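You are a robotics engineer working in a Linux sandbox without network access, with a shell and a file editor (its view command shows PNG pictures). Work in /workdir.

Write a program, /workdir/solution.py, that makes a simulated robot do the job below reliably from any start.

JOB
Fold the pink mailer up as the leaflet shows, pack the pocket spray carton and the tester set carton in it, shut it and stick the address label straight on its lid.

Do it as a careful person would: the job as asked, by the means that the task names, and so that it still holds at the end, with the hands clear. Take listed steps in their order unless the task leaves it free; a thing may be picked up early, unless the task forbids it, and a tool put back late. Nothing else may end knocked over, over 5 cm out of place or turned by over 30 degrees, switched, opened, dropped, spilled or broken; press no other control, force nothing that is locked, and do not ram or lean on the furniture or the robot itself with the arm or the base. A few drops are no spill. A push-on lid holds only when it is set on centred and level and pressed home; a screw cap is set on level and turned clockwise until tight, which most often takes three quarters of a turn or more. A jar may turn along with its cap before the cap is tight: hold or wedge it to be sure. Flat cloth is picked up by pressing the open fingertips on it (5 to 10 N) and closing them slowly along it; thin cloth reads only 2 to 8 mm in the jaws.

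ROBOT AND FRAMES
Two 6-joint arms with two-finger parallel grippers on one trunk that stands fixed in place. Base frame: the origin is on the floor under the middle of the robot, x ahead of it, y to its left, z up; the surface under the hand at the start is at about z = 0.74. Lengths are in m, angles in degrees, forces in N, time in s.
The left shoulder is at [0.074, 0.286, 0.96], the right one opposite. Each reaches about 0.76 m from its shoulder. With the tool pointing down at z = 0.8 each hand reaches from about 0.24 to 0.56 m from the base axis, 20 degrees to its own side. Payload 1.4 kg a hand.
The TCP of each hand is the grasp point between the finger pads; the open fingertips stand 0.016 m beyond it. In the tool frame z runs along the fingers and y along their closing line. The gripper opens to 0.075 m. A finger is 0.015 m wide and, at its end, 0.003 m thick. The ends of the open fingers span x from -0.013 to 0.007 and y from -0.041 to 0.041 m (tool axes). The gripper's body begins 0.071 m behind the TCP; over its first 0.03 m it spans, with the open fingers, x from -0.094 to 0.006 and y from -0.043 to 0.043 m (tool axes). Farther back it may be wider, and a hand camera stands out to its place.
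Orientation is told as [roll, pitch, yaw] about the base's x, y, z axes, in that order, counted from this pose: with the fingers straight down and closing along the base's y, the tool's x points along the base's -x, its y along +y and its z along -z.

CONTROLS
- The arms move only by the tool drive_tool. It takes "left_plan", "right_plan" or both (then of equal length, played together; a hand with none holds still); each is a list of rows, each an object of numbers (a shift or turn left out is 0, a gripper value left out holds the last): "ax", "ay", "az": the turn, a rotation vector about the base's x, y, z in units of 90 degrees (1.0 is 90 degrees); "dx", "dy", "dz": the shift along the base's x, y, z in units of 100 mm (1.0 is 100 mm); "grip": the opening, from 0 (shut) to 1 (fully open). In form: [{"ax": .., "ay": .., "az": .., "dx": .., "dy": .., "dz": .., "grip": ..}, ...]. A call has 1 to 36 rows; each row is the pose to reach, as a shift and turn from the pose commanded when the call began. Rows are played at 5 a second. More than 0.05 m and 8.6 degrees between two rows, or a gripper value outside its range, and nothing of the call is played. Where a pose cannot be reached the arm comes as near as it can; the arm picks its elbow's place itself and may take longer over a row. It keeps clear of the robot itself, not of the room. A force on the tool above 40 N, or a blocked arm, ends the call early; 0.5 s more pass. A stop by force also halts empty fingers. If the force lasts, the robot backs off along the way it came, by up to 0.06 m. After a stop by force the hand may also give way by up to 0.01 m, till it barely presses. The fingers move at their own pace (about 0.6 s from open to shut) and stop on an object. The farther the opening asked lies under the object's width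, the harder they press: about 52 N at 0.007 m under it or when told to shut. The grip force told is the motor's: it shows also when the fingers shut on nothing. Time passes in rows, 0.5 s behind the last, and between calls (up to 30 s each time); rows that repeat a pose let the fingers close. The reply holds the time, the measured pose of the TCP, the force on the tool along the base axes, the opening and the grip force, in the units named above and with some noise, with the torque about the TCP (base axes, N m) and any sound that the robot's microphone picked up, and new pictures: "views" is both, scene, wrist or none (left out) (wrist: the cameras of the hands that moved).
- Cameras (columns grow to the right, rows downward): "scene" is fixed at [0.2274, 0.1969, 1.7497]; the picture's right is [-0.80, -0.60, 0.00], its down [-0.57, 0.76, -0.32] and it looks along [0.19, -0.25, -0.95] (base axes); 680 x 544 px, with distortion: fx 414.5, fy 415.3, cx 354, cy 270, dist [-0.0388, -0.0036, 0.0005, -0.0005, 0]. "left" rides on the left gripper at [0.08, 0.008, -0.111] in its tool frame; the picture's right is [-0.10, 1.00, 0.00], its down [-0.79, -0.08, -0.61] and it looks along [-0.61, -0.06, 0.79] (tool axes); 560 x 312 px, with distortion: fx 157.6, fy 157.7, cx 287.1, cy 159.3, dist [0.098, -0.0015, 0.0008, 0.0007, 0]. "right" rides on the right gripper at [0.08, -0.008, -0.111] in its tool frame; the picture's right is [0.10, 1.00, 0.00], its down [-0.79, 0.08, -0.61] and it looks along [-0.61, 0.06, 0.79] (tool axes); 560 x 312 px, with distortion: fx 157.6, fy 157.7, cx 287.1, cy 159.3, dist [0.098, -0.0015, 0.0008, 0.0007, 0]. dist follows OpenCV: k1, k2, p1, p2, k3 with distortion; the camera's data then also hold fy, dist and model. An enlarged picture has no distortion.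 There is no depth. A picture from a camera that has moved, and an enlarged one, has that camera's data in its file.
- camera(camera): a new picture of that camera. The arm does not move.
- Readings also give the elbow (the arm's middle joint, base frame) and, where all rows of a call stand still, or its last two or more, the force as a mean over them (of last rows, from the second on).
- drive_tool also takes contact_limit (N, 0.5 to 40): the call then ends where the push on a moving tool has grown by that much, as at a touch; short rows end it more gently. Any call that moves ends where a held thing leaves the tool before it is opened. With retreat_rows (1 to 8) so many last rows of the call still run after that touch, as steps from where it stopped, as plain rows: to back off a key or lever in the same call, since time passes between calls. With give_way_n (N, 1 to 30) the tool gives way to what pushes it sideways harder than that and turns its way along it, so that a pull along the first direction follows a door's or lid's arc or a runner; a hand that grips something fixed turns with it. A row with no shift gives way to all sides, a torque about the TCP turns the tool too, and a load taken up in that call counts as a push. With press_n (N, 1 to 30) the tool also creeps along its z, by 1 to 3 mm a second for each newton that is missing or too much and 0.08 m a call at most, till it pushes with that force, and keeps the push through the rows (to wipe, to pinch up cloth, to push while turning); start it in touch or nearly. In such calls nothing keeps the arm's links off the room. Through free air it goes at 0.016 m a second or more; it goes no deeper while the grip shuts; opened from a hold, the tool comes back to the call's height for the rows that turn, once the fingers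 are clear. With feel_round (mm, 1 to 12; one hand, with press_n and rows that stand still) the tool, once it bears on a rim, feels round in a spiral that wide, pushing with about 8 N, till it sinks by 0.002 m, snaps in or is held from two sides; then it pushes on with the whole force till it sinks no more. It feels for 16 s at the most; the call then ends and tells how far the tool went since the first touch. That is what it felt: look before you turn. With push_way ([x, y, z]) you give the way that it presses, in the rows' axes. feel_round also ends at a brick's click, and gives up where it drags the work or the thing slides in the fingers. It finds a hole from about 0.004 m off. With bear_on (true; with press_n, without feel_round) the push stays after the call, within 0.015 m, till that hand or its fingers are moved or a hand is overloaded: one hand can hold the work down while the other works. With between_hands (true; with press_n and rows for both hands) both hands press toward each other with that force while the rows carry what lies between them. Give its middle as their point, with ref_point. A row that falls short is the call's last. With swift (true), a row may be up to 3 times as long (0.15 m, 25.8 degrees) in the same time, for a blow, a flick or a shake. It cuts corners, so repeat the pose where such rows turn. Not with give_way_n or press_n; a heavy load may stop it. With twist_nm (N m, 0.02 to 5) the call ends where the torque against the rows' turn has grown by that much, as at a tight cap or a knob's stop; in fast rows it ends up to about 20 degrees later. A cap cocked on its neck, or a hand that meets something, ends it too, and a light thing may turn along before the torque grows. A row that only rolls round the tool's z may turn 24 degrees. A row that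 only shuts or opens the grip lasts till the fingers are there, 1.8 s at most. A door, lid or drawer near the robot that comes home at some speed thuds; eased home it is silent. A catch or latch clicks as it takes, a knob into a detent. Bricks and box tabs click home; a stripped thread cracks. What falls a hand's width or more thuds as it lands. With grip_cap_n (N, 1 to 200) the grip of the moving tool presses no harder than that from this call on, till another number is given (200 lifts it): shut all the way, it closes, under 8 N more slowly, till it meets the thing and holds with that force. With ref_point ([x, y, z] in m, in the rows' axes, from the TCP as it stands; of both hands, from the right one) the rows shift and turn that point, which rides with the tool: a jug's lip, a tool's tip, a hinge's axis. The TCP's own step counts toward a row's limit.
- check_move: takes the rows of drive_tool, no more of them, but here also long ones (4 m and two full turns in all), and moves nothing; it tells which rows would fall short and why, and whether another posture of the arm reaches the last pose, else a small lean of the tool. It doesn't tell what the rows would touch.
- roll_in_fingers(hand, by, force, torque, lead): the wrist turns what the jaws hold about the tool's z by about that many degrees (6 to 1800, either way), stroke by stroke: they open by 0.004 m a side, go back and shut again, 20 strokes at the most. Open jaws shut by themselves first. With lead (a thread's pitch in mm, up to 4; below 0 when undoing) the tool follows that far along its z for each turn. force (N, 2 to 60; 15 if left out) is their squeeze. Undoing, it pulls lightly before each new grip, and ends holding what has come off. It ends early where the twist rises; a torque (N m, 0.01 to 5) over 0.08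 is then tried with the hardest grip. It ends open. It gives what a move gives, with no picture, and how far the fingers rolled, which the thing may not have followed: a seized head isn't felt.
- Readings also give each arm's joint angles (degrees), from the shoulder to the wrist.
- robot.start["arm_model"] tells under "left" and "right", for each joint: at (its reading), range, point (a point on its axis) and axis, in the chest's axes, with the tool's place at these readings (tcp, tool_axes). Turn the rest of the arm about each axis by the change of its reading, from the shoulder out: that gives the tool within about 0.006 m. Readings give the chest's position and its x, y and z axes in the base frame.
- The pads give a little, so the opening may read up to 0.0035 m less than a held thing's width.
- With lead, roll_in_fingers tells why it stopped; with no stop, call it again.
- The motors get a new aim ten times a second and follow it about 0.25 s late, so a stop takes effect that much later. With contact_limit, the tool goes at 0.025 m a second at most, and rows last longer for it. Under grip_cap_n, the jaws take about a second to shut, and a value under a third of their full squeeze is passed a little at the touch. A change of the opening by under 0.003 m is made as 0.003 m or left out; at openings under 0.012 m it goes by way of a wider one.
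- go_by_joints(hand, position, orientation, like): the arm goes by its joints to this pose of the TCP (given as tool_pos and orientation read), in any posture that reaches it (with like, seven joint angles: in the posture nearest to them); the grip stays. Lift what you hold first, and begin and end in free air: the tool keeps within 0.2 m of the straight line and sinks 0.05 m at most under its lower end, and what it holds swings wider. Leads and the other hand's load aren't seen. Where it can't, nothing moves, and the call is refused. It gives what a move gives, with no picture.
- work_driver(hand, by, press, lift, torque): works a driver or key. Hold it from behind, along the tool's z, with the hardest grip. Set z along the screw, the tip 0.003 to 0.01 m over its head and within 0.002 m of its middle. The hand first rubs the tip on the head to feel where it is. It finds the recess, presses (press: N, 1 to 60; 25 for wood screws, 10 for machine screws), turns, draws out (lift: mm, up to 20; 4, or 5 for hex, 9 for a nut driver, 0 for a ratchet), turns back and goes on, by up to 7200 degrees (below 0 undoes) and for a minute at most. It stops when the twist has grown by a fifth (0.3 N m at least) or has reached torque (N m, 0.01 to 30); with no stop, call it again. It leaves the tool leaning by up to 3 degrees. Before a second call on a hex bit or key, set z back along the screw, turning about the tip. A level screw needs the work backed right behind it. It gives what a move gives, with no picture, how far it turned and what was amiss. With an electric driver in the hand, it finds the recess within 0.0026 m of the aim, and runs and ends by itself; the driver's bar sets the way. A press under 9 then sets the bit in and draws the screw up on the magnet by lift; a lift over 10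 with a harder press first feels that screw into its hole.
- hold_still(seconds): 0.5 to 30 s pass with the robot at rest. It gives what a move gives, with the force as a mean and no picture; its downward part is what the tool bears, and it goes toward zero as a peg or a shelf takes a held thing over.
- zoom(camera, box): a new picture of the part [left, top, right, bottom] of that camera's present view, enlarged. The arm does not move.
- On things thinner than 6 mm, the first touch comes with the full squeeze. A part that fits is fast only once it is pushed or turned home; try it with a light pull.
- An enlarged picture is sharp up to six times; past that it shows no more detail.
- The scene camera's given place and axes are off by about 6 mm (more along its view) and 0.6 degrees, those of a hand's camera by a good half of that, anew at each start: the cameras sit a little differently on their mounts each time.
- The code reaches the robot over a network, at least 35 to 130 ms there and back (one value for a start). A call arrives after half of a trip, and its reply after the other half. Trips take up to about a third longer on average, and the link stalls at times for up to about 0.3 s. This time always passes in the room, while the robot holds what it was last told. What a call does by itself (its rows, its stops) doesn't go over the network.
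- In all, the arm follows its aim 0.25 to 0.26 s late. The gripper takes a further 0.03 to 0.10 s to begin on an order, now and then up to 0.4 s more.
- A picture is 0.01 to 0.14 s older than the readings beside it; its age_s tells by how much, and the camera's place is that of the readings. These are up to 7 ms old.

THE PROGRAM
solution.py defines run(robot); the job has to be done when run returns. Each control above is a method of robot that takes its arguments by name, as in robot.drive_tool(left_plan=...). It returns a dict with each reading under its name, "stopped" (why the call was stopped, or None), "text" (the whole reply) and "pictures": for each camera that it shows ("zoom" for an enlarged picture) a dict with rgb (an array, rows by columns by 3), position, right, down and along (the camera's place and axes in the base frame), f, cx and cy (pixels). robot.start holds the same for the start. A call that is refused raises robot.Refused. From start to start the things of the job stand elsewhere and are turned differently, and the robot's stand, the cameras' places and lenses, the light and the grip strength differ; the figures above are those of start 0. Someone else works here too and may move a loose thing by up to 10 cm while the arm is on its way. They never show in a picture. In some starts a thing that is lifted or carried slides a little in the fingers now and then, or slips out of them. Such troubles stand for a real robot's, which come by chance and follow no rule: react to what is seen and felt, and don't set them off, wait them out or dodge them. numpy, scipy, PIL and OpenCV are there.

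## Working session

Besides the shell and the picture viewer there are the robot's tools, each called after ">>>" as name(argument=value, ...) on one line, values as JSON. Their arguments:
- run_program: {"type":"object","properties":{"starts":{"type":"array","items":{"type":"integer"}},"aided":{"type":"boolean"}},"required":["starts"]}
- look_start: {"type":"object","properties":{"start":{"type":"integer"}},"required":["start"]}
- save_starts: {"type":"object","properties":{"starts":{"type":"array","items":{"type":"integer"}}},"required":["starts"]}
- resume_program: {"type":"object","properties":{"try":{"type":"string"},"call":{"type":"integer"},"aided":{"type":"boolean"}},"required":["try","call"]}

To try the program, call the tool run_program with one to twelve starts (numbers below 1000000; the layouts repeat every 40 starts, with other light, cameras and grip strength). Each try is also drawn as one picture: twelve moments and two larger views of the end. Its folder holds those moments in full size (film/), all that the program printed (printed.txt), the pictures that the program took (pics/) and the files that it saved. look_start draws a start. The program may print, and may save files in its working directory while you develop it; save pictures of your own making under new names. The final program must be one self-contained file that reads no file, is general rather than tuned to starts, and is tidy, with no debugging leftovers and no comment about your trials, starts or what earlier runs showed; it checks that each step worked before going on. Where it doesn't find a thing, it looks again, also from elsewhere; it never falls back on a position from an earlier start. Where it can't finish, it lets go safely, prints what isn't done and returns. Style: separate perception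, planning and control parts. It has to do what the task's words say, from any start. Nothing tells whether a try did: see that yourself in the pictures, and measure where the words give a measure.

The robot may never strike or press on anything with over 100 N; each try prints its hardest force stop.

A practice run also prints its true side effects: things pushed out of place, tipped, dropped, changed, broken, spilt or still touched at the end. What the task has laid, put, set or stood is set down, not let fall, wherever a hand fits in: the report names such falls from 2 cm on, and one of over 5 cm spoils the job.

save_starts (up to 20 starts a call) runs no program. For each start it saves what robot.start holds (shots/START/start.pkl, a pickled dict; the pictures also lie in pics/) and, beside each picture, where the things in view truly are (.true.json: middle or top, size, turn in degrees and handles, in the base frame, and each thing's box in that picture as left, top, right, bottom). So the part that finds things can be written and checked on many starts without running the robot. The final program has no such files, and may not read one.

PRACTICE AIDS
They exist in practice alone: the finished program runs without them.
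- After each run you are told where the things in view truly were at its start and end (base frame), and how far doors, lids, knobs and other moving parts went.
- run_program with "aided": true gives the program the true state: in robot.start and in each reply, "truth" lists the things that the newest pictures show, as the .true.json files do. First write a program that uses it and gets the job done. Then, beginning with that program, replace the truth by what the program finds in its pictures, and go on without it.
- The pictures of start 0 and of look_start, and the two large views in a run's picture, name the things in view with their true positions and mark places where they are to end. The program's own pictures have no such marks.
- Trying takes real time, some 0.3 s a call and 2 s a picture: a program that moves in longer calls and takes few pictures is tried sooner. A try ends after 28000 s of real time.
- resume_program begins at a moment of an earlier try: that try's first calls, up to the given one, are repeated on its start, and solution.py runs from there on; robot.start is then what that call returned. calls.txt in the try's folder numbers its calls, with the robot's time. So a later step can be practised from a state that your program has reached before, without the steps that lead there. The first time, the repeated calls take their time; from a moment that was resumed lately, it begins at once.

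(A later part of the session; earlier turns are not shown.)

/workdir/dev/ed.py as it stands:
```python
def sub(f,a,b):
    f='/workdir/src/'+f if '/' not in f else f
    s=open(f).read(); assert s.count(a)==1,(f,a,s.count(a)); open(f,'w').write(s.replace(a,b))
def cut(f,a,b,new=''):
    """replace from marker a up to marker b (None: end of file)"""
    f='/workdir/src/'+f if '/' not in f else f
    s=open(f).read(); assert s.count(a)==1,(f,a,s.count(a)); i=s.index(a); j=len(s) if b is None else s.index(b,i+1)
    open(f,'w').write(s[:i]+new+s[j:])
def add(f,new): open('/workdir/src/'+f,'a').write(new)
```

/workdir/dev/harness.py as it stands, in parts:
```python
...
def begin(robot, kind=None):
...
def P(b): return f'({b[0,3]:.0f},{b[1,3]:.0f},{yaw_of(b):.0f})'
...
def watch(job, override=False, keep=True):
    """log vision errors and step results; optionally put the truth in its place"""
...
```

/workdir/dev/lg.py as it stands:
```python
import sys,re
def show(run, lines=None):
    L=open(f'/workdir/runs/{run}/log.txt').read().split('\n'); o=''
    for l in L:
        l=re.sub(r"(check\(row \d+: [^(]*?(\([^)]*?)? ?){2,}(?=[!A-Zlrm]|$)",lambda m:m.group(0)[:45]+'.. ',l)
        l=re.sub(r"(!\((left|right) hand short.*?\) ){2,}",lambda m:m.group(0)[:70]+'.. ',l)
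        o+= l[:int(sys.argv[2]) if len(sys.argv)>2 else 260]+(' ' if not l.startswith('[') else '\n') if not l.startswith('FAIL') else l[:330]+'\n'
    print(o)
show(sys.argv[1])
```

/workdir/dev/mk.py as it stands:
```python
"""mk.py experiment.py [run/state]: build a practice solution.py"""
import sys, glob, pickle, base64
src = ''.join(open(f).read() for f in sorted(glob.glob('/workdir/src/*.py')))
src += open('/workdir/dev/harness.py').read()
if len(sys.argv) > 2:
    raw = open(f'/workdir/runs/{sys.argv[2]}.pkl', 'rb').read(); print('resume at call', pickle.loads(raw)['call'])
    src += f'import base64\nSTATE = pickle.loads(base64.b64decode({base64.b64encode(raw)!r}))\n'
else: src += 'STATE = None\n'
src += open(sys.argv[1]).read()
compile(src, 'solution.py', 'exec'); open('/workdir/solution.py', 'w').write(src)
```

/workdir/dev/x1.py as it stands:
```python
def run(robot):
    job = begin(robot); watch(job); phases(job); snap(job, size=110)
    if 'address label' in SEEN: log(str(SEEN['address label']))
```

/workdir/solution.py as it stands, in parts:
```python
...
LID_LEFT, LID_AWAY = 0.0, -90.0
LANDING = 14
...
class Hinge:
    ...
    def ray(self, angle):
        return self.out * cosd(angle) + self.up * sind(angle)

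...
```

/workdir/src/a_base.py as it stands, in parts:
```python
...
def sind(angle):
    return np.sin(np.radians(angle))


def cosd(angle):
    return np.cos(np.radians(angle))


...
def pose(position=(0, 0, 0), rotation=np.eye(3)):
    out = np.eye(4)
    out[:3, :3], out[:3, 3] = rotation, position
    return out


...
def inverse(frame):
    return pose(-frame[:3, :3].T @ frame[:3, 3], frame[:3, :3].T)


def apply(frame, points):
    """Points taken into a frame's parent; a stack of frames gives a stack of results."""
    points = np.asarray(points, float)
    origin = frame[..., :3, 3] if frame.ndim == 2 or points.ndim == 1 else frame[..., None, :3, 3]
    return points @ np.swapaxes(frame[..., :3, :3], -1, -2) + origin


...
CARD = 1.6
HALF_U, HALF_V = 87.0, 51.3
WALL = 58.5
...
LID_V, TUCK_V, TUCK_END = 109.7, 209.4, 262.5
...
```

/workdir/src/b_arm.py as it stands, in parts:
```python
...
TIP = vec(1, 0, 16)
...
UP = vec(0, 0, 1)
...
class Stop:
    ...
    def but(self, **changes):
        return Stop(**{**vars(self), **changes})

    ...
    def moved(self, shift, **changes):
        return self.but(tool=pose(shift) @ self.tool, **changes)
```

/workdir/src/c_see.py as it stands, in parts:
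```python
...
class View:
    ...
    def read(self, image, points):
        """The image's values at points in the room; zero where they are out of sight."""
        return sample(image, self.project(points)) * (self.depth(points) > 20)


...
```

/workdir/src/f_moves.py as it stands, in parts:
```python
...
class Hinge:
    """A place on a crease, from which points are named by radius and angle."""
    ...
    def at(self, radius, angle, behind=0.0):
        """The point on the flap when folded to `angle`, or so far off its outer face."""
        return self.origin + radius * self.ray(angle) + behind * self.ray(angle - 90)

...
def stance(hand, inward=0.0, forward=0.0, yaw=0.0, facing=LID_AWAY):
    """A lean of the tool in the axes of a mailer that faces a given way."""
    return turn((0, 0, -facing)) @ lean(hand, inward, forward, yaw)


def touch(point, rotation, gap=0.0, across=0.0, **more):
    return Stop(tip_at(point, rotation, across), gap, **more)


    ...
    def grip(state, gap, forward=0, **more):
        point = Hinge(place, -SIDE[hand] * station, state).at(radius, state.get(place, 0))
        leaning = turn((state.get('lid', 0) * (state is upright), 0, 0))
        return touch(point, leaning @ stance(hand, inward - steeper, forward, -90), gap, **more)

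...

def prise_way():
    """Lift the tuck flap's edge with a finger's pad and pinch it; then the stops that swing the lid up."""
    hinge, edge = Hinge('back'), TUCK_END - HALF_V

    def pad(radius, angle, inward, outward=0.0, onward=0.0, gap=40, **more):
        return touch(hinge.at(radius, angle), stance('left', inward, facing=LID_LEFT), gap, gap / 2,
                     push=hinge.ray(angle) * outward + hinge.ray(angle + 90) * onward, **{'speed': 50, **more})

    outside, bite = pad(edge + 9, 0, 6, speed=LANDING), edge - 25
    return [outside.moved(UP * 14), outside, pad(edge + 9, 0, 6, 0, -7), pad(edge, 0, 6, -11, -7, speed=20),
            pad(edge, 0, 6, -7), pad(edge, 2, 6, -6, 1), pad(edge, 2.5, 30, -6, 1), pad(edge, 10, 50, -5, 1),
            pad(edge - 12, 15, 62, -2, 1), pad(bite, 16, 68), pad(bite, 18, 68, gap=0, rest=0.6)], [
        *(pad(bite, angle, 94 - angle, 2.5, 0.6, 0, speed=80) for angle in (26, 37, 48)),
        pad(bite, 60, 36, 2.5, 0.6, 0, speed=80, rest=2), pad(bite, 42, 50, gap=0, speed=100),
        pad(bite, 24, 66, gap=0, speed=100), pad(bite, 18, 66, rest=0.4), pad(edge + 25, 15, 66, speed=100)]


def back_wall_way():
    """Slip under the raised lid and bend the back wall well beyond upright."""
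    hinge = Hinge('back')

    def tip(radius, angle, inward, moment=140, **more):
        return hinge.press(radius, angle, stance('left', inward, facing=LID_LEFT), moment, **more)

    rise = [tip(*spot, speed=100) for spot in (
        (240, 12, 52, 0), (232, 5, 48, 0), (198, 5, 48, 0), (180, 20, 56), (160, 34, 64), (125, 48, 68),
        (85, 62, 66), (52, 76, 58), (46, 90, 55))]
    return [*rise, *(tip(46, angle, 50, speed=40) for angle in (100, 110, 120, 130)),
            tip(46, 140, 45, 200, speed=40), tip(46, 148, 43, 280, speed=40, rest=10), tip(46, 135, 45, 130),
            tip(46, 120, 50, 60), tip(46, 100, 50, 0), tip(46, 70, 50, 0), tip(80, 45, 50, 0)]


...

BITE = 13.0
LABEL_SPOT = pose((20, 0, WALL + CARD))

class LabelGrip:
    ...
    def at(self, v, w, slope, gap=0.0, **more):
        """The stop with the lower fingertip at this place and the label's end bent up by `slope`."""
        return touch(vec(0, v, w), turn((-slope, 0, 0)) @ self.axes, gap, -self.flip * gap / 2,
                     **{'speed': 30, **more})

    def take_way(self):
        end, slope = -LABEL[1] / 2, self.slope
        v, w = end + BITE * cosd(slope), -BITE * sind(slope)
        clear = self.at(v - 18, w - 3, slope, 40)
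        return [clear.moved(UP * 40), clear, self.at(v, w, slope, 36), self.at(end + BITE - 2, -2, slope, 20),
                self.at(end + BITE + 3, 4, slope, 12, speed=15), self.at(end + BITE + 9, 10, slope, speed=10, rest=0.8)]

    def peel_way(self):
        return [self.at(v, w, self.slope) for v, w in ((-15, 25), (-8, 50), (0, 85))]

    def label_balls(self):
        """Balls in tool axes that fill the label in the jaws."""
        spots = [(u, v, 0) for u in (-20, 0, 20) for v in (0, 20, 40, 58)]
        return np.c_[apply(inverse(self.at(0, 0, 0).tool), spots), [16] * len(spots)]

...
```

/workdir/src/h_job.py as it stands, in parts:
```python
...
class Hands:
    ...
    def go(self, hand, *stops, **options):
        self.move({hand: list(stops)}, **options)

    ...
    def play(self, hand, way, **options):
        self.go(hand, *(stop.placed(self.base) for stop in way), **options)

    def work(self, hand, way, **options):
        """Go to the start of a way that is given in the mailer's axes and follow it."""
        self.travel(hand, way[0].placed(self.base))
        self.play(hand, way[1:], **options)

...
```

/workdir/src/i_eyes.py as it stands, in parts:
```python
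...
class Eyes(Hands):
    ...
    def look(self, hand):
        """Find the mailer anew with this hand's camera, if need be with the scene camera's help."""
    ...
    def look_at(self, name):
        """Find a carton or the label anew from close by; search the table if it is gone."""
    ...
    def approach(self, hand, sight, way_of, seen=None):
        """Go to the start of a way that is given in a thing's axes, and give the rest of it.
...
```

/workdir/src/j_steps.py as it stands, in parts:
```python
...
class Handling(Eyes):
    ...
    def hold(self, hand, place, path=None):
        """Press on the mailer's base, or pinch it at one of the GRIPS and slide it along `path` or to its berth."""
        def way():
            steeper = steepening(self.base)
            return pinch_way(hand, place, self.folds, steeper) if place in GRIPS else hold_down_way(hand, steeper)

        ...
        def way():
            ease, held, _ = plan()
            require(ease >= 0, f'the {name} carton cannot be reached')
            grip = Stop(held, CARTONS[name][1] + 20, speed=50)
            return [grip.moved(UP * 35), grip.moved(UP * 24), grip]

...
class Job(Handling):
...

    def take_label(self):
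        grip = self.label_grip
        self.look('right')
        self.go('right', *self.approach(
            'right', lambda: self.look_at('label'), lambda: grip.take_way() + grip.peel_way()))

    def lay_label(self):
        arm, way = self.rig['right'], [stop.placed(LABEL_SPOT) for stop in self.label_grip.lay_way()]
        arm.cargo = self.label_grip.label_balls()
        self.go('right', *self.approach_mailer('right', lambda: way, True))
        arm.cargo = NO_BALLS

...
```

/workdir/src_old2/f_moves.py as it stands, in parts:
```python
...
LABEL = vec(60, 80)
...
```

>>> resume_program(try="122_start11", call=461, aided=true)

```text
start 11: the program ran to its end; ended at 1087 s after 48 calls; force stops 0; side effects: none; picture: runs/129_start11/film.png
truly, at the start (base frame, m): pink mailer middle [0.407, -0.054, 0.741], turned 8.0 degrees; pocket spray carton middle [0.256, 0.326, 0.749], turned 38.0 degrees; pink mailer inside top [0.406, -0.05, 0.742], turned 8.0 degrees; tester set carton middle [0.409, 0.368, 0.748], turned -105.0 degrees; address label middle [0.333, -0.275, 0.815], turned -90.0 degrees; pink mailer left front ear middle [0.313, -0.148, 0.741], turned to -0.0 degrees (shut 90.0, open 0.0); pink mailer left outer wall middle [0.292, -0.071, 0.741], turned to -0.0 degrees (shut 90.0, open 0.0); pink mailer left wall top middle [0.26, -0.076, 0.741], turned to -0.0 degrees (shut 90.0, open 0.0); label feeder middle [0.376, -0.275, 0.777], turned -90.0 degrees; pink mailer left inner wall middle [0.229, -0.08, 0.741], turned to -0.0 degrees (shut 90.0, open 0.0); pink mailer front wall middle [0.419, -0.133, 0.741], turned to -0.0 degrees (shut 90.0, open 0.0); pink mailer left back ear middle [0.29, 0.009, 0.741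], turned to 0.0 degrees (shut 90.0, open 0.0); pink mailer left lid wing middle [0.286, 0.09, 0.741], turned to 0.0 degrees (shut 90.0, open 0.0); pink mailer tuck flap middle [0.373, 0.179, 0.741], turned to -0.0 degrees (shut 90.0, open 0.0); pink mailer lid middle [0.384, 0.104, 0.741], turned to -0.0 degrees (shut 90.0, open 0.0); pink mailer back wall middle [0.395, 0.026, 0.741], turned to -0.0 degrees (shut 90.0, open 0.0)
truly, at the end (base frame, m): pink mailer middle [0.394, 0.024, 0.741], turned -91.0 degrees; address label middle [0.384, 0.002, 0.799], turned -92.0 degrees; label feeder middle [0.376, -0.275, 0.777], turned -90.0 degrees; pink mailer left wall top middle [0.396, 0.108, 0.8], turned to 85.1 degrees (shut 90.0, open 0.0)
truly, parts that move: pink mailer left front ear turns from 90 (shut) to 0 (open) degrees: -0 at the start, -0 to -0 on the way, -0 at the end; pink mailer left outer wall turns from 90 (shut) to 0 (open) degrees: -0 at the start, -0 to 89.5 on the way, 89.5 at the end; pink mailer left wall top turns from 90 (shut) to 0 (open) degrees: -0 at the start, -0 to 85.1 on the way, 85.1 at the end; pink mailer left inner wall turns from 90 (shut) to 0 (open) degrees: -0 at the start, -0 to 94.2 on the way, 94.2 at the end; pink mailer front wall turns from 90 (shut) to 0 (open) degrees: -0 at the start, -0 to 89.4 on the way, 89.4 at the end; pink mailer left back ear turns from 90 (shut) to 0 (open) degrees: 0 at the start, 0 to 0 on the way, 0 at the end; pink mailer left lid wing turns from 90 (shut) to 0 (open) degrees: 0 at the start, 0 to 101.9 on the way, 101.9 at the end; pink mailer tuck flap turns from 90 (shut) to 0 (open) degrees: -0 at the start, -0 to 88.1 on the way, 88.1 at the end
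2 True [ -0.1 -19.3   0.5] F [-0.7 -5.8  6.9] 19.8 ['la<5,-5,-0>']
3 True [  0.1 -18.    6.3] F [-0.5 -3.   3.3] 11.8 ['la<5,-5,-0>']
4 True [  0.  -16.9  10. ] F [-0.2 -1.6  1.7] 0.2 ['la<5,-5,-0>']
5 True [  0.6 -14.2  23.9] F [-0.6 -2.9  3.2] 0.2 ['la<5,-5,-0>']
6 True [ 1.3 -7.3 48.1] F [-1.1 -4.1  4.4] 0.2 ['la<5,-5,-0>']
7 True [ 1.3  0.8 83.3] F [-1.  -3.5  3.2] 0.2 ['la<5,-5,-0>']
END t=1086 i-94 t-85 sp(-1,2,4)z11 te(0,-6,-178)z29 la(22,-10,-1)z59
```

View /workdir/runs/129_start11/snaps.png

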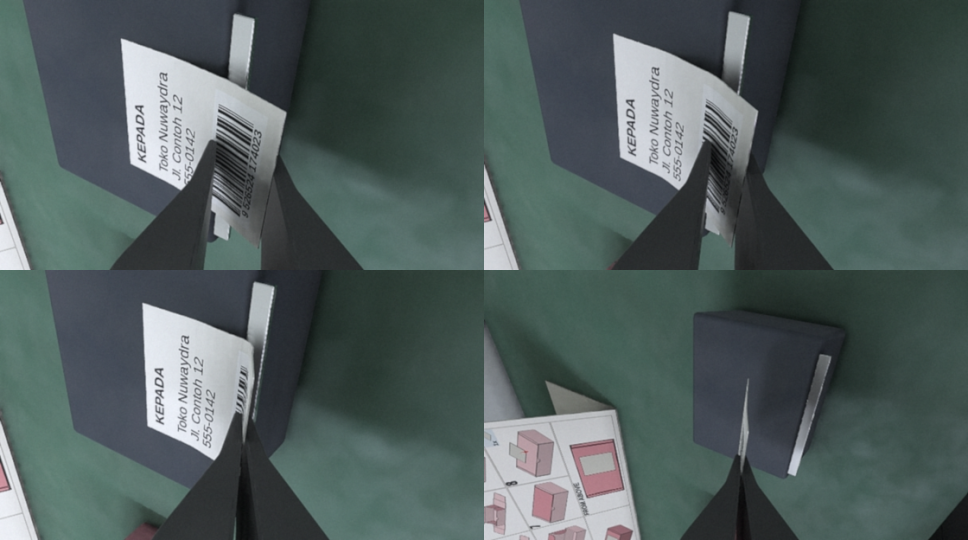

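```bash
cd /workdir; python - <<'E'
exec(open('/workdir/dev/ed.py').read())
cut('f_moves.py', "    def take_way(self):", "    def label_balls", '''    def take_way(self):
        """Come up under the free end and shut the jaws while it bends up. Gives these stops and those that peel it."""
        end, slope = -LABEL[1] / 2, self.slope
        v, w = end + 13 * cosd(slope) - 2, -13 * sind(slope)
        clear = self.at(v - 16, w - 3, slope, 40)
        return [clear.moved(UP * 40), clear, self.at(v, w, slope, 36), self.at(end + 9, -2, slope, 20),
                self.at(end + 14, 4, slope, 12, speed=15), self.at(end + 20, 10, slope, speed=10, rest=0.8),
                *(self.at(v, w, slope) for v, w in ((-15, 25), (-8, 50), (0, 85)))]

''')
sub('f_moves.py', "while it bends up. Gives these stops and those that peel it.", "while it bends up; then peel it off.")
sub('f_moves.py', "BITE = 13.0\nLABEL_SPOT = pose((20, 0, WALL + CARD))", "BITE = 16.0\nLABEL_SPOT = pose((20, 2, WALL + CARD))")
sub('f_places.py', "grip.take_way() + grip.peel_way()", "grip.take_way()")
cut('j_steps.py', "    def take_label(self):", "    def lay_label", '''    def take_label(self):
        self.look('right')
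        self.go('right', *self.approach('right', lambda: self.look_at('label'), self.label_grip.take_way))

''')
E
sed -n '/^3[0-9] /p' runs/122_start0/calls.txt | cut -c1-100; python dev/lg.py 122_start13 260 | sed -n 1,4p; sed -n 1,124p src/e_plan.py
```

```text
30 50.9 s check_move
31 53.2 s drive_tool
32 53.3 s camera
33 54.5 s camera
34 60.9 s check_move
35 65.2 s drive_tool
36 65.5 s check_move
37 69.1 s drive_tool
38 72.3 s drive_tool
39 81.0 s drive_tool
calibrate  lay_out_blank(394,36,18) la<4,-1,0> sp<-1,-1,0> te<-1,-1,-1> la<4,-1,0>  calibrate  [s3 86]
FAIL raise_back_wall: the back wall does not stand r<-2,-1,0> l<0,1,-0> CLEAR@101(the fingers missed the card) m<0,0,-0 B-1/0> 
raise_back_wall CLEAR@115(the back wall does not stand) r<-1,-1,0> l<0,1,-0> m<0,-0,1 B80/80> B=80 [s4 150]
raise_front_wall l<-0,1,0> r<-3,-1,0> m<0,-1,0 F87/84> B=75 F=84 [s5 189]


# ============================================================== planning: room to move

MARGIN = 22.0
GUARD_BALL = (-44, 0, -75, 58)
RESTING_JOINTS = [(-40, 5, 98, 72, 90, 0), (-100, 5, 104, 66, 90, 0), (-100, 30, 71, 74, 90, 0)]


class Block:
    """A box in the room; `frame` is at its middle."""

    def __init__(self, frame, size):
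        self.frame, self.size = frame, vec(*size)

    @classmethod
    def standing(cls, place, size):
        return cls(place @ pose(UP * size[2] / 2), size)

    def distance(self, points):
        beyond = abs(apply(inverse(self.frame), points)) - self.size / 2
        return np.linalg.norm(np.maximum(beyond, 0), axis=-1) + np.minimum(beyond.max(-1), 0)


class Trunk(Block):
    """The robot's stand and shoulders, with the gap that it keeps from them."""

    def distance(self, points):
        shoulder = np.linalg.norm(abs(points) - (41, 300, 964), axis=-1) - 78
        return np.minimum(super().distance(points), shoulder)


TABLE_TOP = Block(pose((500, 0, TABLE - 200)), (3000, 3000, 400))
TRUNK = Trunk(pose((0, 0, 660)), (320, 1200, 390))


def mailer_blocks(base, folds):
    blocks = []
    for name, frame in panel_frames(base, folds).items():
        low, high = PANELS[name].outline.min(0), PANELS[name].outline.max(0)
        blocks.append(Block(frame @ pose((low + high) / 2), high - low + UP * CARD))
    return blocks


def thing_block(name, place):
    """A carton's block, or for the label that of its feeder."""
    if name == 'label':
        return Block.standing(place @ pose((0, FEEDER_BEHIND_LABEL, -FEEDER[2])), FEEDER)
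    return Block.standing(place, CARTONS[name])


class Room:
    """What one arm must keep clear of: blocks, the other arm, the trunk and, if given, a table's edges."""

    def __init__(self, hand, on_hand, blocks, other=None, table=None):
        self.hand, self.blocks, self.other, self.table = hand, blocks, other, table
        self.on_hand = np.vstack([GUARD_BALL, on_hand])

    def clearances(self, tools):
        """For each pose of a stack, the distance to each thing; the trunk comes last."""
        centres, radii = arm_balls(self.hand, tools, self.on_hand)
        found = [(block.distance(centres[:, 1:]) - radii[1:]).min(1) for block in self.blocks]
        if self.other:
            spans = np.linalg.norm(centres[:, :, None] - self.other[0][0], axis=-1)
            found.append((spans - radii[:, None] - self.other[1]).min((1, 2)))
        if self.table:
            found.append(self.table.inset(apply(tools, TIP)) / 2)
        found.append((TRUNK.distance(centres) - radii).min(1))
        return np.stack(found, 1)


def by_joints(hand, corners):
    """Tool poses close together on straight lines in joint space through the corners."""
    joints = [corners[0]]
    for start, end in zip(corners, corners[1:]):
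        tips = apply(tool_pose(hand, [start, end]), TIP)
        count = int(max(abs(end - start).max() / 6.5, np.linalg.norm(tips[1] - tips[0]) / 32)) + 1
        joints += list(np.linspace(start, end, count + 1)[1:])
    return tool_pose(hand, joints)


def ways_out(hand, tool, height):
    """Joint-space corners of a few ways from a pose up to a height over the table."""
    tip, ways = apply(tool, TIP), []
    for aside in (vec(0, 0, 0), tool[:3, 2] * -60, vec(-70, 0, 0), vec(-20, SIDE[hand] * 100, 0)):
        rise = max(0.0, TABLE + height - tip[2] - aside[2])
        shifts = [aside + UP * rise * part for part in np.linspace(0, 1, int(rise / 55) + 2)]
        joints = joints_for(hand, np.array([pose(shift) @ tool for shift in shifts]))
        corners = [joints_for(hand, tool), *within_range(joints, 5)]
        ways.append([corner for k, corner in enumerate(corners)
                     if k == 0 or abs(corner - corners[k - 1]).max() > 0.01])
    return ways


def plan_travel(room, start, goal):
    """Paths of tool poses from start to goal, the clear and short ones first."""
    hand, options = room.hand, []
    ends = room.clearances(np.array([start, goal]))
    for height in (0, 60, 110, 180, 260):
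        for out in ways_out(hand, start, height):
            for back in ways_out(hand, goal, height):
                path = by_joints(hand, out + back[::-1])
                steps = np.linalg.norm(np.diff(apply(path, [TIP, WRIST]), axis=0), axis=2).max(1)
                gone = np.append(0, np.cumsum(steps))[:, None]
                needed = np.minimum(np.minimum(ends[0] + gone / 6, ends[1] + (gone[-1] - gone) / 6),
                                    MARGIN) - 3
                lacks = np.maximum(needed - room.clearances(path), 0).max(0)
                lack = lacks.max() + 3 * lacks[-1]
                options.append((lack * 200 + gone[-1, 0], lack, path[1:]))
        if sum(lack == 0 for _, lack, _ in options) >= 3:
            break
    return [path for _, _, path in sorted(options, key=lambda option: option[0])]


def plan_rest(hand, eye):
    """A pose for the idle arm in which it hides little of the table from a camera at `eye`."""
    rays = np.array([unit(spot - eye) for spot in level_grid((230, -280), (560, 300), 40, TABLE).reshape(-1, 3)])

    def hidden(tool):
        centres, radii = whole_arm_balls(hand, tool, hand_balls(FULL_GAP))
        return (np.linalg.norm(np.cross(centres - eye, rays[:, None]), axis=2) < radii).any(1).mean()

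    tools = tool_pose(hand, RESTING_JOINTS)
    return tools[np.argmin([hidden(tool) + 0.1 * k for k, tool in enumerate(tools)])]
```

```bash
cd /workdir; cat > dev/x2.py <<'E'
def run(robot):
    job = begin(robot); watch(job); OPT['stop'] = True
    job.hold('right', 'base')
    hinge, edge = Hinge('back'), TUCK_END - HALF_V
    def pad(radius, angle, inward, outward=0.0, onward=0.0, gap=40, **more):
        return touch(hinge.at(radius, angle), stance('left', inward, facing=LID_LEFT), gap, gap / 2,
                     push=hinge.ray(angle) * outward + hinge.ray(angle + 90) * onward, **{'speed': 50, **more})
    def height():
        job.rig.robot.camera(camera='left'); b, l, t = (KNOWN.get(k, 0) for k in ('back', 'lid', 'tuck'))
        return 58.5 * sind(b) + 99.7 * sind(b + l) + 53 * sind(b + l + t)
    arm = job.rig['left']
    for rep in range(4):
        job.look('left'); way = prise_way()[0]
        job.work('left', way[:3]); line = ''
        for k in range(3, 10):
            job.play('left', [way[k]])
            tip = apply(inverse(job.base) @ arm.tool, TIP + (0, 20, 0)); F = job.base[:3, :3].T @ arm.load
            line += f' {k}({tip[1]:.0f},{tip[2]:.1f})F{F[1]:.0f},{F[2]:.0f}h{height():.0f}'
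        job.play('left', [pad(edge + 20, 15, 50), pad(edge + 20, 6, 6)])
        print(line, f'rest {height():.1f}')
E
python dev/mk.py dev/x2.py 122_start13/s3
```

```text
resume at call 86
```

>>> resume_program(try="122_start13", call=86, aided=true)

```text
start 13: the program ran to its end; ended at 263 s after 102 calls; force stops 0; side effects: order box is still touched; picture: runs/130_start13/film.png
truly, at the start (base frame, m): pink mailer middle [0.424, -0.044, 0.741], turned 36.0 degrees; pocket spray carton middle [0.455, 0.36, 0.749], turned 97.0 degrees; pink mailer inside top [0.422, -0.041, 0.742], turned 36.0 degrees; tester set carton middle [0.633, 0.167, 0.748], turned 99.0 degrees; address label middle [0.468, -0.279, 0.815], turned -56.0 degrees; pink mailer left wall top middle [0.304, -0.132, 0.741], turned to -0.0 degrees (shut 90.0, open 0.0); pink mailer left inner wall middle [0.279, -0.15, 0.741], turned to -0.0 degrees (shut 90.0, open 0.0); pink mailer left outer wall middle [0.33, -0.113, 0.741], turned to -0.0 degrees (shut 90.0, open 0.0); pink mailer left front ear middle [0.385, -0.17, 0.741], turned to -0.0 degrees (shut 90.0, open 0.0); pink mailer left back ear middle [0.292, -0.043, 0.741], turned to 0.0 degrees (shut 90.0, open 0.0); pink mailer tuck flap middle [0.285, 0.146, 0.741], turned to -0.0 degrees (shut 90.0, open 0.0); pink mailer lid middle [0.33, 0.085, 0.741], turned to -0.0 degrees (shut 90.0, open 0.0); pink mailer front wall middle [0.472, -0.108, 0.741], turned to 0.0 degrees (shut 90.0, open 0.0); pink mailer right lid wing middle [0.409, 0.144, 0.741], turned to 0.0 degrees (shut 90.0, open 0.0); pink mailer left lid wing middle [0.25, 0.027, 0.741], turned to 0.0 degrees (shut 90.0, open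 0.0); pink mailer back wall middle [0.376, 0.021, 0.741], turned to -0.0 degrees (shut 90.0, open 0.0)
truly, at the end (base frame, m): pink mailer middle [0.402, 0.028, 0.741], turned 19.0 degrees; pocket spray carton middle [0.455, 0.36, 0.749], turned 97.0 degrees; pink mailer inside top [0.401, 0.032, 0.742], turned 19.0 degrees; tester set carton middle [0.633, 0.167, 0.748], turned 99.0 degrees; address label middle [0.468, -0.279, 0.815], turned -56.0 degrees; pink mailer front wall middle [0.428, -0.047, 0.742], turned to 0.6 degrees (shut 90.0, open 0.0); pink mailer tuck flap middle [0.327, 0.251, 0.742], turned to 0.8 degrees (shut 90.0, open 0.0); pink mailer lid middle [0.351, 0.18, 0.741], turned to 0.2 degrees (shut 90.0, open 0.0); pink mailer right front ear middle [0.528, -0.012, 0.742], turned to 0.6 degrees (shut 90.0, open 0.0); pink mailer left front ear middle [0.326, -0.08, 0.742], turned to 0.7 degrees (shut 90.0, open 0.0); pink mailer right outer wall middle [0.512, 0.066, 0.741], turned to 0.4 degrees (shut 90.0, open 0.0); pink mailer back wall middle [0.376, 0.105, 0.741], turned to -0.0 degrees (shut 90.0, open 0.0); pink mailer left outer wall middle [0.291, -0.009, 0.741], turned to 0.3 degrees (shut 90.0, open 0.0); pink mailer right lid wing middle [0.444, 0.212, 0.742], turned to 0.6 degrees (shut 90.0, open 0.0); pink mailer left lid wing middle [0.257, 0.149, 0.741], turned to 0.2 degrees (shut 90.0, open 0.0); pink mailer right wall top middle [0.543, 0.076, 0.742], turned to -0.1 degrees (shut 90.0, open 0.0)
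truly, parts that move: pink mailer left wall top turns from 90 (shut) to 0 (open) degrees: -0 at the start, -0.2 to -0 on the way, -0.1 at the end; pink mailer left inner wall turns from 90 (shut) to 0 (open) degrees: -0 at the start, -0.2 to -0 on the way, -0.2 at the end; pink mailer left outer wall turns from 90 (shut) to 0 (open) degrees: -0 at the start, -0 to 0.6 on the way, 0.3 at the end; pink mailer left front ear turns from 90 (shut) to 0 (open) degrees: -0 at the start, -0 to 0.7 on the way, 0.7 at the end; pink mailer left back ear turns from 90 (shut) to 0 (open) degrees: 0 at the start, 0 to 0.4 on the way, 0.4 at the end; pink mailer tuck flap turns from 90 (shut) to 0 (open) degrees: -0 at the start, -0 to 4 on the way, 0.8 at the end; pink mailer lid turns from 90 (shut) to 0 (open) degrees: -0 at the start, -0.1 to 9 on the way, 0.2 at the end; pink mailer front wall turns from 90 (shut) to 0 (open) degrees: 0 at the start, 0 to 0.6 on the way, 0.6 at the end
 3(261,-0.1)F-11,-6h-0 4(260,-0.0)F-6,1h0 5(260,6.5)F-5,3h7 6(260,12.3)F-5,0h12 7(246,46.2)F1,0h1 8(238,56.9)F1,1h1 9(231,52.4)F0,0h1 rest 0.6
 3(261,-0.0)F-11,-6h1 4(261,0.1)F-6,1h1 5(260,6.8)F-5,2h8 6(252,16.1)F-3,1h29 7(247,44.0)F1,1h50 8(241,53.1)F0,1h60 9(235,47.1)F-3,-0h55 rest 1.3
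 3(265,-0.4)F-12,-7h1 4(264,-0.2)F-7,1h1 5(264,7.6)F-6,1h9 6(262,13.2)F-7,-1h17 7(250,43.9)F-1,0h51 8(242,55.0)F-2,0h62 9(236,48.7)F-5,-1h57 rest 1.3
 3(265,-0.5)F-13,-7h1 4(265,0.1)F-7,1h1 5(264,7.0)F-6,2h8 6(254,16.8)F-5,-2h32 7(248,44.9)F-0,1h53 8(243,54.1)F-2,0h61 9(235,48.8)F-3,0h58 rest 1.3
```

```bash
cd /workdir; cat > dev/x2.py <<'E'
def run(robot):
    job = begin(robot); watch(job); OPT['stop'] = True
    job.hold('right', 'base')
    hinge, edge = Hinge('back'), TUCK_END - HALF_V
    def pad(radius, angle, inward, outward=0.0, onward=0.0, gap=40, **more):
        return touch(hinge.at(radius, angle), stance('left', inward, facing=LID_LEFT), gap, gap / 2,
                     push=hinge.ray(angle) * outward + hinge.ray(angle + 90) * onward, **{'speed': 50, **more})
    def height():
        job.rig.robot.camera(camera='left'); b, l, t = (KNOWN.get(k, 0) for k in ('back', 'lid', 'tuck'))
        return 58.5 * sind(b) + 99.7 * sind(b + l) + 53 * sind(b + l + t)
    arm = job.rig['left']
    V = dict(a=(3, 48, -7), b=(6, 48, -7), c=(2, 56, -5), d=(0, 48, -6))
    res = {k: '' for k in V}
    for rep in range(5):
      for name, (l0, l1, f) in V.items():
        job.look('left')
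        o = pad(edge + 9, 0, l0, speed=LANDING)
        job.work('left', [o.moved(UP * 14), o, pad(edge + 9, 0, l0, 0, -7), pad(edge, 0, l0, -11, -7, speed=20), pad(edge, 0, l0, f), pad(edge, 1.5, l0, f, 1), pad(edge, 2, l1, f, 1)])
        tip = apply(inverse(job.base) @ arm.tool, TIP + (0, 20, 0)); res[name] += f' | {tip[1]:.0f},{tip[2]:.0f} h{height():.0f}'
        job.play('left', [pad(edge - 6, 8, 56, -3, 1), pad(edge - 12, 15, 62, -2, 1)]); res[name] += f' {height():.0f}'
        job.play('left', [pad(edge + 20, 12, 50), pad(edge + 20, 6, 6)])
    for k in res: print(k, res[k])
    print(P(job.base))
E
python dev/mk.py dev/x2.py 122_start13/s3
```

```text
resume at call 86
```

>>> resume_program(try="122_start13", call=86, aided=true)

```text
start 13: the program ran to its end; ended at 503 s after 230 calls; force stops 0; side effects: order box is still touched; picture: runs/131_start13/film.png
truly, at the start (base frame, m): pink mailer middle [0.424, -0.044, 0.741], turned 36.0 degrees; pocket spray carton middle [0.455, 0.36, 0.749], turned 97.0 degrees; pink mailer inside top [0.422, -0.041, 0.742], turned 36.0 degrees; tester set carton middle [0.633, 0.167, 0.748], turned 99.0 degrees; address label middle [0.468, -0.279, 0.815], turned -56.0 degrees; pink mailer left wall top middle [0.304, -0.132, 0.741], turned to -0.0 degrees (shut 90.0, open 0.0); pink mailer left inner wall middle [0.279, -0.15, 0.741], turned to -0.0 degrees (shut 90.0, open 0.0); pink mailer left outer wall middle [0.33, -0.113, 0.741], turned to -0.0 degrees (shut 90.0, open 0.0); pink mailer left front ear middle [0.385, -0.17, 0.741], turned to -0.0 degrees (shut 90.0, open 0.0); pink mailer left back ear middle [0.292, -0.043, 0.741], turned to 0.0 degrees (shut 90.0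, open 0.0); pink mailer tuck flap middle [0.285, 0.146, 0.741], turned to -0.0 degrees (shut 90.0, open 0.0); pink mailer lid middle [0.33, 0.085, 0.741], turned to -0.0 degrees (shut 90.0, open 0.0); pink mailer front wall middle [0.472, -0.108, 0.741], turned to 0.0 degrees (shut 90.0, open 0.0); pink mailer right lid wing middle [0.409, 0.144, 0.741], turned to 0.0 degrees (shut 90.0, open 0.0); pink mailer left lid wing middle [0.25, 0.027, 0.741], turned to 0.0 degrees (shut 90.0, open 0.0); pink mailer back wall middle [0.376, 0.021, 0.741], turned to -0.0 degrees (shut 90.0, open 0.0)
truly, at the end (base frame, m): pink mailer middle [0.402, 0.028, 0.741], turned 19.0 degrees; pocket spray carton middle [0.455, 0.36, 0.749], turned 97.0 degrees; pink mailer inside top [0.401, 0.032, 0.742], turned 19.0 degrees; tester set carton middle [0.633, 0.167, 0.748], turned 99.0 degrees; address label middle [0.468, -0.279, 0.815], turned -56.0 degrees; pink mailer front wall middle [0.427, -0.048, 0.741], turned to 0.4 degrees (shut 90.0, open 0.0); pink mailer tuck flap middle [0.327, 0.252, 0.741], turned to -0.0 degrees (shut 90.0, open 0.0); pink mailer lid middle [0.351, 0.18, 0.741], turned to -0.0 degrees (shut 90.0, open 0.0); pink mailer right front ear middle [0.528, -0.013, 0.741], turned to 0.2 degrees (shut 90.0, open 0.0); pink mailer left front ear middle [0.326, -0.08, 0.742], turned to 0.5 degrees (shut 90.0, open 0.0); pink mailer right outer wall middle [0.512, 0.065, 0.741], turned to 0.1 degrees (shut 90.0, open 0.0); pink mailer left outer wall middle [0.291, -0.009, 0.741], turned to 0.2 degrees (shut 90.0, open 0.0); pink mailer back wall middle [0.376, 0.105, 0.741], turned to 0.0 degrees (shut 90.0, open 0.0); pink mailer right lid wing middle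 [0.445, 0.212, 0.741], turned to 0.6 degrees (shut 90.0, open 0.0); pink mailer left lid wing middle [0.257, 0.149, 0.741], turned to 0.1 degrees (shut 90.0, open 0.0); pink mailer right wall top middle [0.543, 0.076, 0.741], turned to -0.1 degrees (shut 90.0, open 0.0)
truly, parts that move: pink mailer left wall top turns from 90 (shut) to 0 (open) degrees: -0 at the start, -0.2 to -0 on the way, -0.1 at the end; pink mailer left inner wall turns from 90 (shut) to 0 (open) degrees: -0 at the start, -0.2 to -0 on the way, -0.2 at the end; pink mailer left outer wall turns from 90 (shut) to 0 (open) degrees: -0 at the start, -0 to 0.6 on the way, 0.2 at the end; pink mailer left front ear turns from 90 (shut) to 0 (open) degrees: -0 at the start, -0 to 0.7 on the way, 0.5 at the end; pink mailer left back ear turns from 90 (shut) to 0 (open) degrees: 0 at the start, 0 to 0.5 on the way, 0.4 at the end; pink mailer tuck flap turns from 90 (shut) to 0 (open) degrees: -0 at the start, -0.1 to 1.1 on the way, -0 at the end; pink mailer lid turns from 90 (shut) to 0 (open) degrees: -0 at the start, -0 to 2 on the way, -0 at the end; pink mailer front wall turns from 90 (shut) to 0 (open) degrees: 0 at the start, 0 to 0.5 on the way, 0.4 at the end
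a  | 263,9 h9 0 | 264,9 h9 0 | 265,8 h8 0 | 265,7 h7 0 | 264,9 h9 0
b  | 247,20 h1 1 | 265,8 h8 1 | 265,7 h7 0 | 265,7 h7 1 | 265,8 h8 0
c  | 249,19 h1 1 | 249,20 h1 1 | 249,20 h2 2 | 250,17 h1 1 | 250,19 h1 1
d  | 245,23 h2 2 | 245,21 h-0 -0 | 245,20 h-0 0 | 245,22 h2 2 | 244,21 h0 0
(397,26,18)
```

```bash
cd /workdir; cat > dev/x2.py <<'E'
def run(robot):
    job = begin(robot); watch(job); OPT['stop'] = True
    job.hold('right', 'base')
    hinge, edge = Hinge('back'), TUCK_END - HALF_V
    def pad(radius, angle, inward, outward=0.0, onward=0.0, gap=40, **more):
        return touch(hinge.at(radius, angle), stance('left', inward, facing=LID_LEFT), gap, gap / 2,
                     push=hinge.ray(angle) * outward + hinge.ray(angle + 90) * onward, **{'speed': 50, **more})
    def height():
        job.rig.robot.camera(camera='left'); b, l, t = (KNOWN.get(k, 0) for k in ('back', 'lid', 'tuck'))
        return 58.5 * sind(b) + 99.7 * sind(b + l) + 53 * sind(b + l + t)
    def engage(l0, f=-7):
        o = pad(edge + 9, 0, l0, speed=LANDING)
        return [o.moved(UP * 14), o, pad(edge + 9, 0, l0, 0, -7), pad(edge, 0, l0, -11, -7, speed=20), pad(edge, 0, l0, f)]
    def early(l0): return engage(l0) + [pad(edge, 2, l0, -6, 1), pad(edge, 2.5, 30, -6, 1), pad(edge, 10, 50, -5, 1)]
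    def late(l0): return engage(l0) + [pad(edge, 6, l0, -6, 1), pad(edge, 10, l0 + 6, -6, 1), pad(edge - 2, 11, 40, -5, 1)]
    V = dict(early10=early(10), late6=late(6), late10=late(10), early14=early(14), late14=late(14), two=None)
    res = {k: '' for k in V}
    for rep in range(4):
      for name, way in V.items():
        job.look('left'); res[name] += f' | {height():.1f}'
        if way is None:
            job.work('left', engage(8) + [pad(edge, 6, 6, -6, 1), pad(edge, 14, 2, -6, 1, rest=1.5)]); res[name] += f' up{height():.0f}'
            job.play('left', [pad(edge + 12, 14, 2)]); res[name] += f' rest{height():.1f}'; way = early(8)
        job.work('left', way + [pad(edge - 12, 15, 62, -2, 1)]); res[name] += ' OK' if height() > 20 else ' --'
        job.play('left', [pad(edge + 20, 12, 50), pad(edge + 20, 6, 6)])
        spot = pad(edge - 20, 0, 6, gap=0); job.play('left', [spot.moved(UP * 15), spot.but(push=UP * -4, rest=3), spot.moved(UP * 15)])
    for k in res: print(k, res[k])
E
python dev/mk.py dev/x2.py 122_start13/s3
```

```text
resume at call 86
```

>>> resume_program(try="122_start13", call=86, aided=true)

```text
start 13: the program ran to its end; ended at 682 s after 298 calls; force stops 0; side effects: order box is still touched; picture: runs/132_start13/film.png
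truly, at the start (base frame, m): pink mailer middle [0.424, -0.044, 0.741], turned 36.0 degrees; pocket spray carton middle [0.455, 0.36, 0.749], turned 97.0 degrees; pink mailer inside top [0.422, -0.041, 0.742], turned 36.0 degrees; tester set carton middle [0.633, 0.167, 0.748], turned 99.0 degrees; address label middle [0.468, -0.279, 0.815], turned -56.0 degrees; pink mailer left wall top middle [0.304, -0.132, 0.741], turned to -0.0 degrees (shut 90.0, open 0.0); pink mailer left inner wall middle [0.279, -0.15, 0.741], turned to -0.0 degrees (shut 90.0, open 0.0); pink mailer left outer wall middle [0.33, -0.113, 0.741], turned to -0.0 degrees (shut 90.0, open 0.0); pink mailer left front ear middle [0.385, -0.17, 0.741], turned to -0.0 degrees (shut 90.0, open 0.0); pink mailer left back ear middle [0.292, -0.043, 0.741], turned to 0.0 degrees (shut 90.0, open 0.0); pink mailer tuck flap middle [0.285, 0.146, 0.741], turned to -0.0 degrees (shut 90.0, open 0.0); pink mailer lid middle [0.33, 0.085, 0.741], turned to -0.0 degrees (shut 90.0, open 0.0); pink mailer front wall middle [0.472, -0.108, 0.741], turned to 0.0 degrees (shut 90.0, open 0.0); pink mailer right lid wing middle [0.409, 0.144, 0.741], turned to 0.0 degrees (shut 90.0, open 0.0); pink mailer left lid wing middle [0.25, 0.027, 0.741], turned to 0.0 degrees (shut 90.0, open 0.0); pink mailer back wall middle [0.376, 0.021, 0.741], turned to -0.0 degrees (shut 90.0, open 0.0)
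truly, at the end (base frame, m): pink mailer middle [0.402, 0.028, 0.741], turned 19.0 degrees; pocket spray carton middle [0.455, 0.36, 0.749], turned 97.0 degrees; pink mailer inside top [0.401, 0.031, 0.742], turned 19.0 degrees; tester set carton middle [0.633, 0.167, 0.748], turned 99.0 degrees; address label middle [0.468, -0.279, 0.815], turned -56.0 degrees; pink mailer tuck flap middle [0.327, 0.251, 0.741], turned to 0.0 degrees (shut 90.0, open 0.0); pink mailer front wall middle [0.428, -0.048, 0.741], turned to 0.3 degrees (shut 90.0, open 0.0); pink mailer lid middle [0.351, 0.179, 0.741], turned to -0.0 degrees (shut 90.0, open 0.0); pink mailer right front ear middle [0.528, -0.013, 0.741], turned to 0.1 degrees (shut 90.0, open 0.0); pink mailer left front ear middle [0.326, -0.081, 0.742], turned to 0.5 degrees (shut 90.0, open 0.0); pink mailer right outer wall middle [0.512, 0.065, 0.741], turned to 0.0 degrees (shut 90.0, open 0.0); pink mailer back wall middle [0.376, 0.104, 0.741], turned to 0.0 degrees (shut 90.0, open 0.0); pink mailer left outer wall middle [0.292, -0.01, 0.741], turned to 0.2 degrees (shut 90.0, open 0.0); pink mailer right lid wing middle [0.444, 0.211, 0.741], turned to 0.2 degrees (shut 90.0, open 0.0); pink mailer left lid wing middle [0.257, 0.148, 0.741], turned to 0.3 degrees (shut 90.0, open 0.0); pink mailer right wall top middle [0.543, 0.075, 0.741], turned to -0.0 degrees (shut 90.0, open 0.0)
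truly, parts that move: pink mailer left wall top turns from 90 (shut) to 0 (open) degrees: -0 at the start, -0.2 to -0 on the way, -0.1 at the end; pink mailer left inner wall turns from 90 (shut) to 0 (open) degrees: -0 at the start, -0.2 to -0 on the way, -0.2 at the end; pink mailer left outer wall turns from 90 (shut) to 0 (open) degrees: -0 at the start, -0 to 0.7 on the way, 0.2 at the end; pink mailer left front ear turns from 90 (shut) to 0 (open) degrees: -0 at the start, -0 to 0.8 on the way, 0.5 at the end; pink mailer left back ear turns from 90 (shut) to 0 (open) degrees: 0 at the start, 0 to 0.4 on the way, 0.3 at the end; pink mailer tuck flap turns from 90 (shut) to 0 (open) degrees: -0 at the start, -0 to 4.2 on the way, 0 at the end; pink mailer lid turns from 90 (shut) to 0 (open) degrees: -0 at the start, -0.4 to 9.6 on the way, -0 at the end; pink mailer front wall turns from 90 (shut) to 0 (open) degrees: 0 at the start, 0 to 0.5 on the way, 0.3 at the end
early10  | 0.2 -- | 0.1 -- | 0.0 -- | 0.1 --
late6  | -0.0 -- | -0.0 -- | -0.0 -- | -0.0 --
late10  | -0.0 -- | -0.0 -- | 0.1 -- | 0.1 --
early14  | 0.0 -- | 0.1 -- | 0.1 -- | -0.3 --
late14  | -0.0 -- | 0.0 -- | -0.0 -- | 0.0 --
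two  | 0.0 up50 rest0.5 OK | -0.3 up50 rest0.2 -- | 0.0 up50 rest1.7 OK | 0.1 up51 rest0.5 --
```

```bash
cd /workdir; python - <<'E'
s=open('dev/x2.py').read()
i=s.index("    V = dict(early10")
s=s[:i]+'''    V = dict(a20=[(6, 6), (14, 2), (20, -2)], a26=[(6, 6), (14, 2), (26, -8)], b26=[(6, 8), (14, 8), (26, 8)], c26=[(6, 2), (14, -6), (26, -18)])
    res = {k: '' for k in V}; arm = job.rig['left']
    for rep in range(3):
      for name, lifts in V.items():
        job.look('left'); res[name] += f' | {height():.1f}'
        job.work('left', engage(8) + [pad(edge, a, l, -6, 1, speed=70) for a, l in lifts]); res[name] += f' up{height():.0f}' + '({back:.0f},{lid:.0f},{tuck:.0f})'.format(**KNOWN)
        job.play('left', [pad(edge + 16, *lifts[-1], rest=1)]); res[name] += f' rest{height():.1f}'
        spot = pad(edge - 20, 0, 6, gap=0); job.play('left', [spot.moved(UP * 85), spot.but(push=UP * -4, rest=6), spot.moved(UP * 15)])
    for k in res: print(k, res[k])
'''
open('dev/x2.py','w').write(s)
E
python dev/mk.py dev/x2.py 122_start13/s3
```

```text
resume at call 86
```

>>> resume_program(try="122_start13", call=86, aided=true)

```text
start 13: the program ran to its end; ended at 455 s after 166 calls; force stops 0; side effects: order box is still touched; picture: runs/133_start13/film.png
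truly, at the start (base frame, m): pink mailer middle [0.424, -0.044, 0.741], turned 36.0 degrees; pocket spray carton middle [0.455, 0.36, 0.749], turned 97.0 degrees; pink mailer inside top [0.422, -0.041, 0.742], turned 36.0 degrees; tester set carton middle [0.633, 0.167, 0.748], turned 99.0 degrees; address label middle [0.468, -0.279, 0.815], turned -56.0 degrees; pink mailer left wall top middle [0.304, -0.132, 0.741], turned to -0.0 degrees (shut 90.0, open 0.0); pink mailer left inner wall middle [0.279, -0.15, 0.741], turned to -0.0 degrees (shut 90.0, open 0.0); pink mailer left outer wall middle [0.33, -0.113, 0.741], turned to -0.0 degrees (shut 90.0, open 0.0); pink mailer left front ear middle [0.385, -0.17, 0.741], turned to -0.0 degrees (shut 90.0, open 0.0); pink mailer left back ear middle [0.292, -0.043, 0.741], turned to 0.0 degrees (shut 90.0, open 0.0); pink mailer tuck flap middle [0.285, 0.146, 0.741], turned to -0.0 degrees (shut 90.0, open 0.0); pink mailer lid middle [0.33, 0.085, 0.741], turned to -0.0 degrees (shut 90.0, open 0.0); pink mailer front wall middle [0.472, -0.108, 0.741], turned to 0.0 degrees (shut 90.0, open 0.0); pink mailer right lid wing middle [0.409, 0.144, 0.741], turned to 0.0 degrees (shut 90.0, open 0.0); pink mailer left lid wing middle [0.25, 0.027, 0.741], turned to 0.0 degrees (shut 90.0, open 0.0); pink mailer back wall middle [0.376, 0.021, 0.741], turned to -0.0 degrees (shut 90.0, open 0.0)
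truly, at the end (base frame, m): pink mailer middle [0.401, 0.03, 0.741], turned 18.0 degrees; pocket spray carton middle [0.455, 0.36, 0.749], turned 97.0 degrees; pink mailer inside top [0.4, 0.034, 0.742], turned 18.0 degrees; tester set carton middle [0.633, 0.167, 0.748], turned 99.0 degrees; address label middle [0.468, -0.279, 0.815], turned -56.0 degrees; pink mailer tuck flap middle [0.327, 0.253, 0.751], turned to -0.0 degrees (shut 90.0, open 0.0); pink mailer front wall middle [0.427, -0.046, 0.741], turned to 0.4 degrees (shut 90.0, open 0.0); pink mailer lid middle [0.351, 0.182, 0.745], turned to 4.7 degrees (shut 90.0, open 0.0); pink mailer right front ear middle [0.528, -0.011, 0.741], turned to 0.2 degrees (shut 90.0, open 0.0); pink mailer left front ear middle [0.325, -0.078, 0.742], turned to 0.6 degrees (shut 90.0, open 0.0); pink mailer right outer wall middle [0.512, 0.067, 0.741], turned to 0.1 degrees (shut 90.0, open 0.0); pink mailer left outer wall middle [0.291, -0.007, 0.741], turned to 0.3 degrees (shut 90.0, open 0.0); pink mailer back wall middle [0.376, 0.107, 0.741], turned to -0.0 degrees (shut 90.0, open 0.0); pink mailer right lid wing middle [0.445, 0.213, 0.746], turned to 0.6 degrees (shut 90.0, open 0.0); pink mailer left lid wing middle [0.257, 0.151, 0.745], turned to 0.3 degrees (shut 90.0, open 0.0); pink mailer right wall top middle [0.542, 0.077, 0.741], turned to -0.1 degrees (shut 90.0, open 0.0)
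truly, parts that move: pink mailer left wall top turns from 90 (shut) to 0 (open) degrees: -0 at the start, -0.2 to -0 on the way, -0.1 at the end; pink mailer left inner wall turns from 90 (shut) to 0 (open) degrees: -0 at the start, -0.2 to -0 on the way, -0.2 at the end; pink mailer left outer wall turns from 90 (shut) to 0 (open) degrees: -0 at the start, -0 to 0.4 on the way, 0.3 at the end; pink mailer left front ear turns from 90 (shut) to 0 (open) degrees: -0 at the start, -0 to 0.7 on the way, 0.6 at the end; pink mailer left back ear turns from 90 (shut) to 0 (open) degrees: 0 at the start, 0 to 0.4 on the way, 0.4 at the end; pink mailer tuck flap turns from 90 (shut) to 0 (open) degrees: -0 at the start, -0 to 7.3 on the way, -0 at the end; pink mailer lid turns from 90 (shut) to 0 (open) degrees: -0 at the start, -0.8 to 30 on the way, 4.7 at the end; pink mailer front wall turns from 90 (shut) to 0 (open) degrees: 0 at the start, 0 to 0.5 on the way, 0.4 at the end
a20  | 0.2 up72(9,13,6) rest0.4 | 11.4 up78(4,23,5) rest13.5 | 12.0 up77(3,24,5) rest15.5
a26  | -0.1 up93(10,20,7) rest8.1 | 11.2 up99(6,29,6) rest17.0 | 11.7 up97(6,29,6) rest16.9
b26  | 6.9 up96(11,21,6) rest10.8 | 12.2 up96(9,25,4) rest13.2 | 12.2 up97(9,25,4) rest13.2
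c26  | 9.3 up99(7,27,7) rest15.2 | 11.7 up97(5,30,6) rest17.9 | 12.0 up97(5,30,6) rest18.2
```

```bash
cd /workdir; python - <<'E'
exec(open('/workdir/dev/ed.py').read())
cut('f_moves.py', "def prise_way():", "def back_wall_way", '''def prise_way():
    """The stops that get the tuck flap between the fingers, and those that then swing the lid up.

    A finger's pad lifts the edge by friction, so far that it no longer lies flat and a fingertip fits under it."""
    hinge, edge = Hinge('back'), TUCK_END - HALF_V

    def pad(radius, angle, inward, outward=0.0, onward=0.0, gap=40, **more):
        return touch(hinge.at(radius, angle), stance('left', inward, facing=LID_LEFT), gap, gap / 2,
                     push=hinge.ray(angle) * outward + hinge.ray(angle + 90) * onward, **{'speed': 70, **more})

    outside, bite = pad(edge + 9, 0, 8, speed=LANDING), edge - 25
    loosen = [outside.moved(UP * 14), outside, pad(edge + 9, 0, 8, 0, -7), pad(edge, 0, 8, -11, -7, speed=20),
              pad(edge, 0, 8, -7), pad(edge, 6, 6, -6, 1), pad(edge, 14, 2, -6, 1),
              pad(edge, 28, -8, -6, 1, rest=1.2), pad(edge, 12, 4, -3), pad(edge + 14, 5, 20)]
    pinch = [pad(edge + 14, 3, 38), pad(edge + 12, 0.3, 38, 0, -1, speed=LANDING),
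             pad(edge - 10, 0.3, 38, 0, -1, speed=30), pad(edge - 12, 6, 54, -1, speed=40),
             pad(edge - 14, 15, 62, -1, 1), pad(bite, 16, 68), pad(bite, 18, 68, gap=0, rest=0.6)]
    return loosen + pinch, [
        *(pad(bite, angle, 94 - angle, 2.5, 0.6, 0, speed=80) for angle in (26, 37, 48)),
        pad(bite, 60, 36, 2.5, 0.6, 0, speed=80, rest=2), pad(bite, 42, 50, gap=0, speed=100),
        pad(bite, 24, 66, gap=0, speed=100), pad(bite, 18, 66, rest=0.4), pad(edge + 25, 15, 66, speed=100)]


''')
E
python dev/mk.py dev/x1.py
```

```text
(no output)
```

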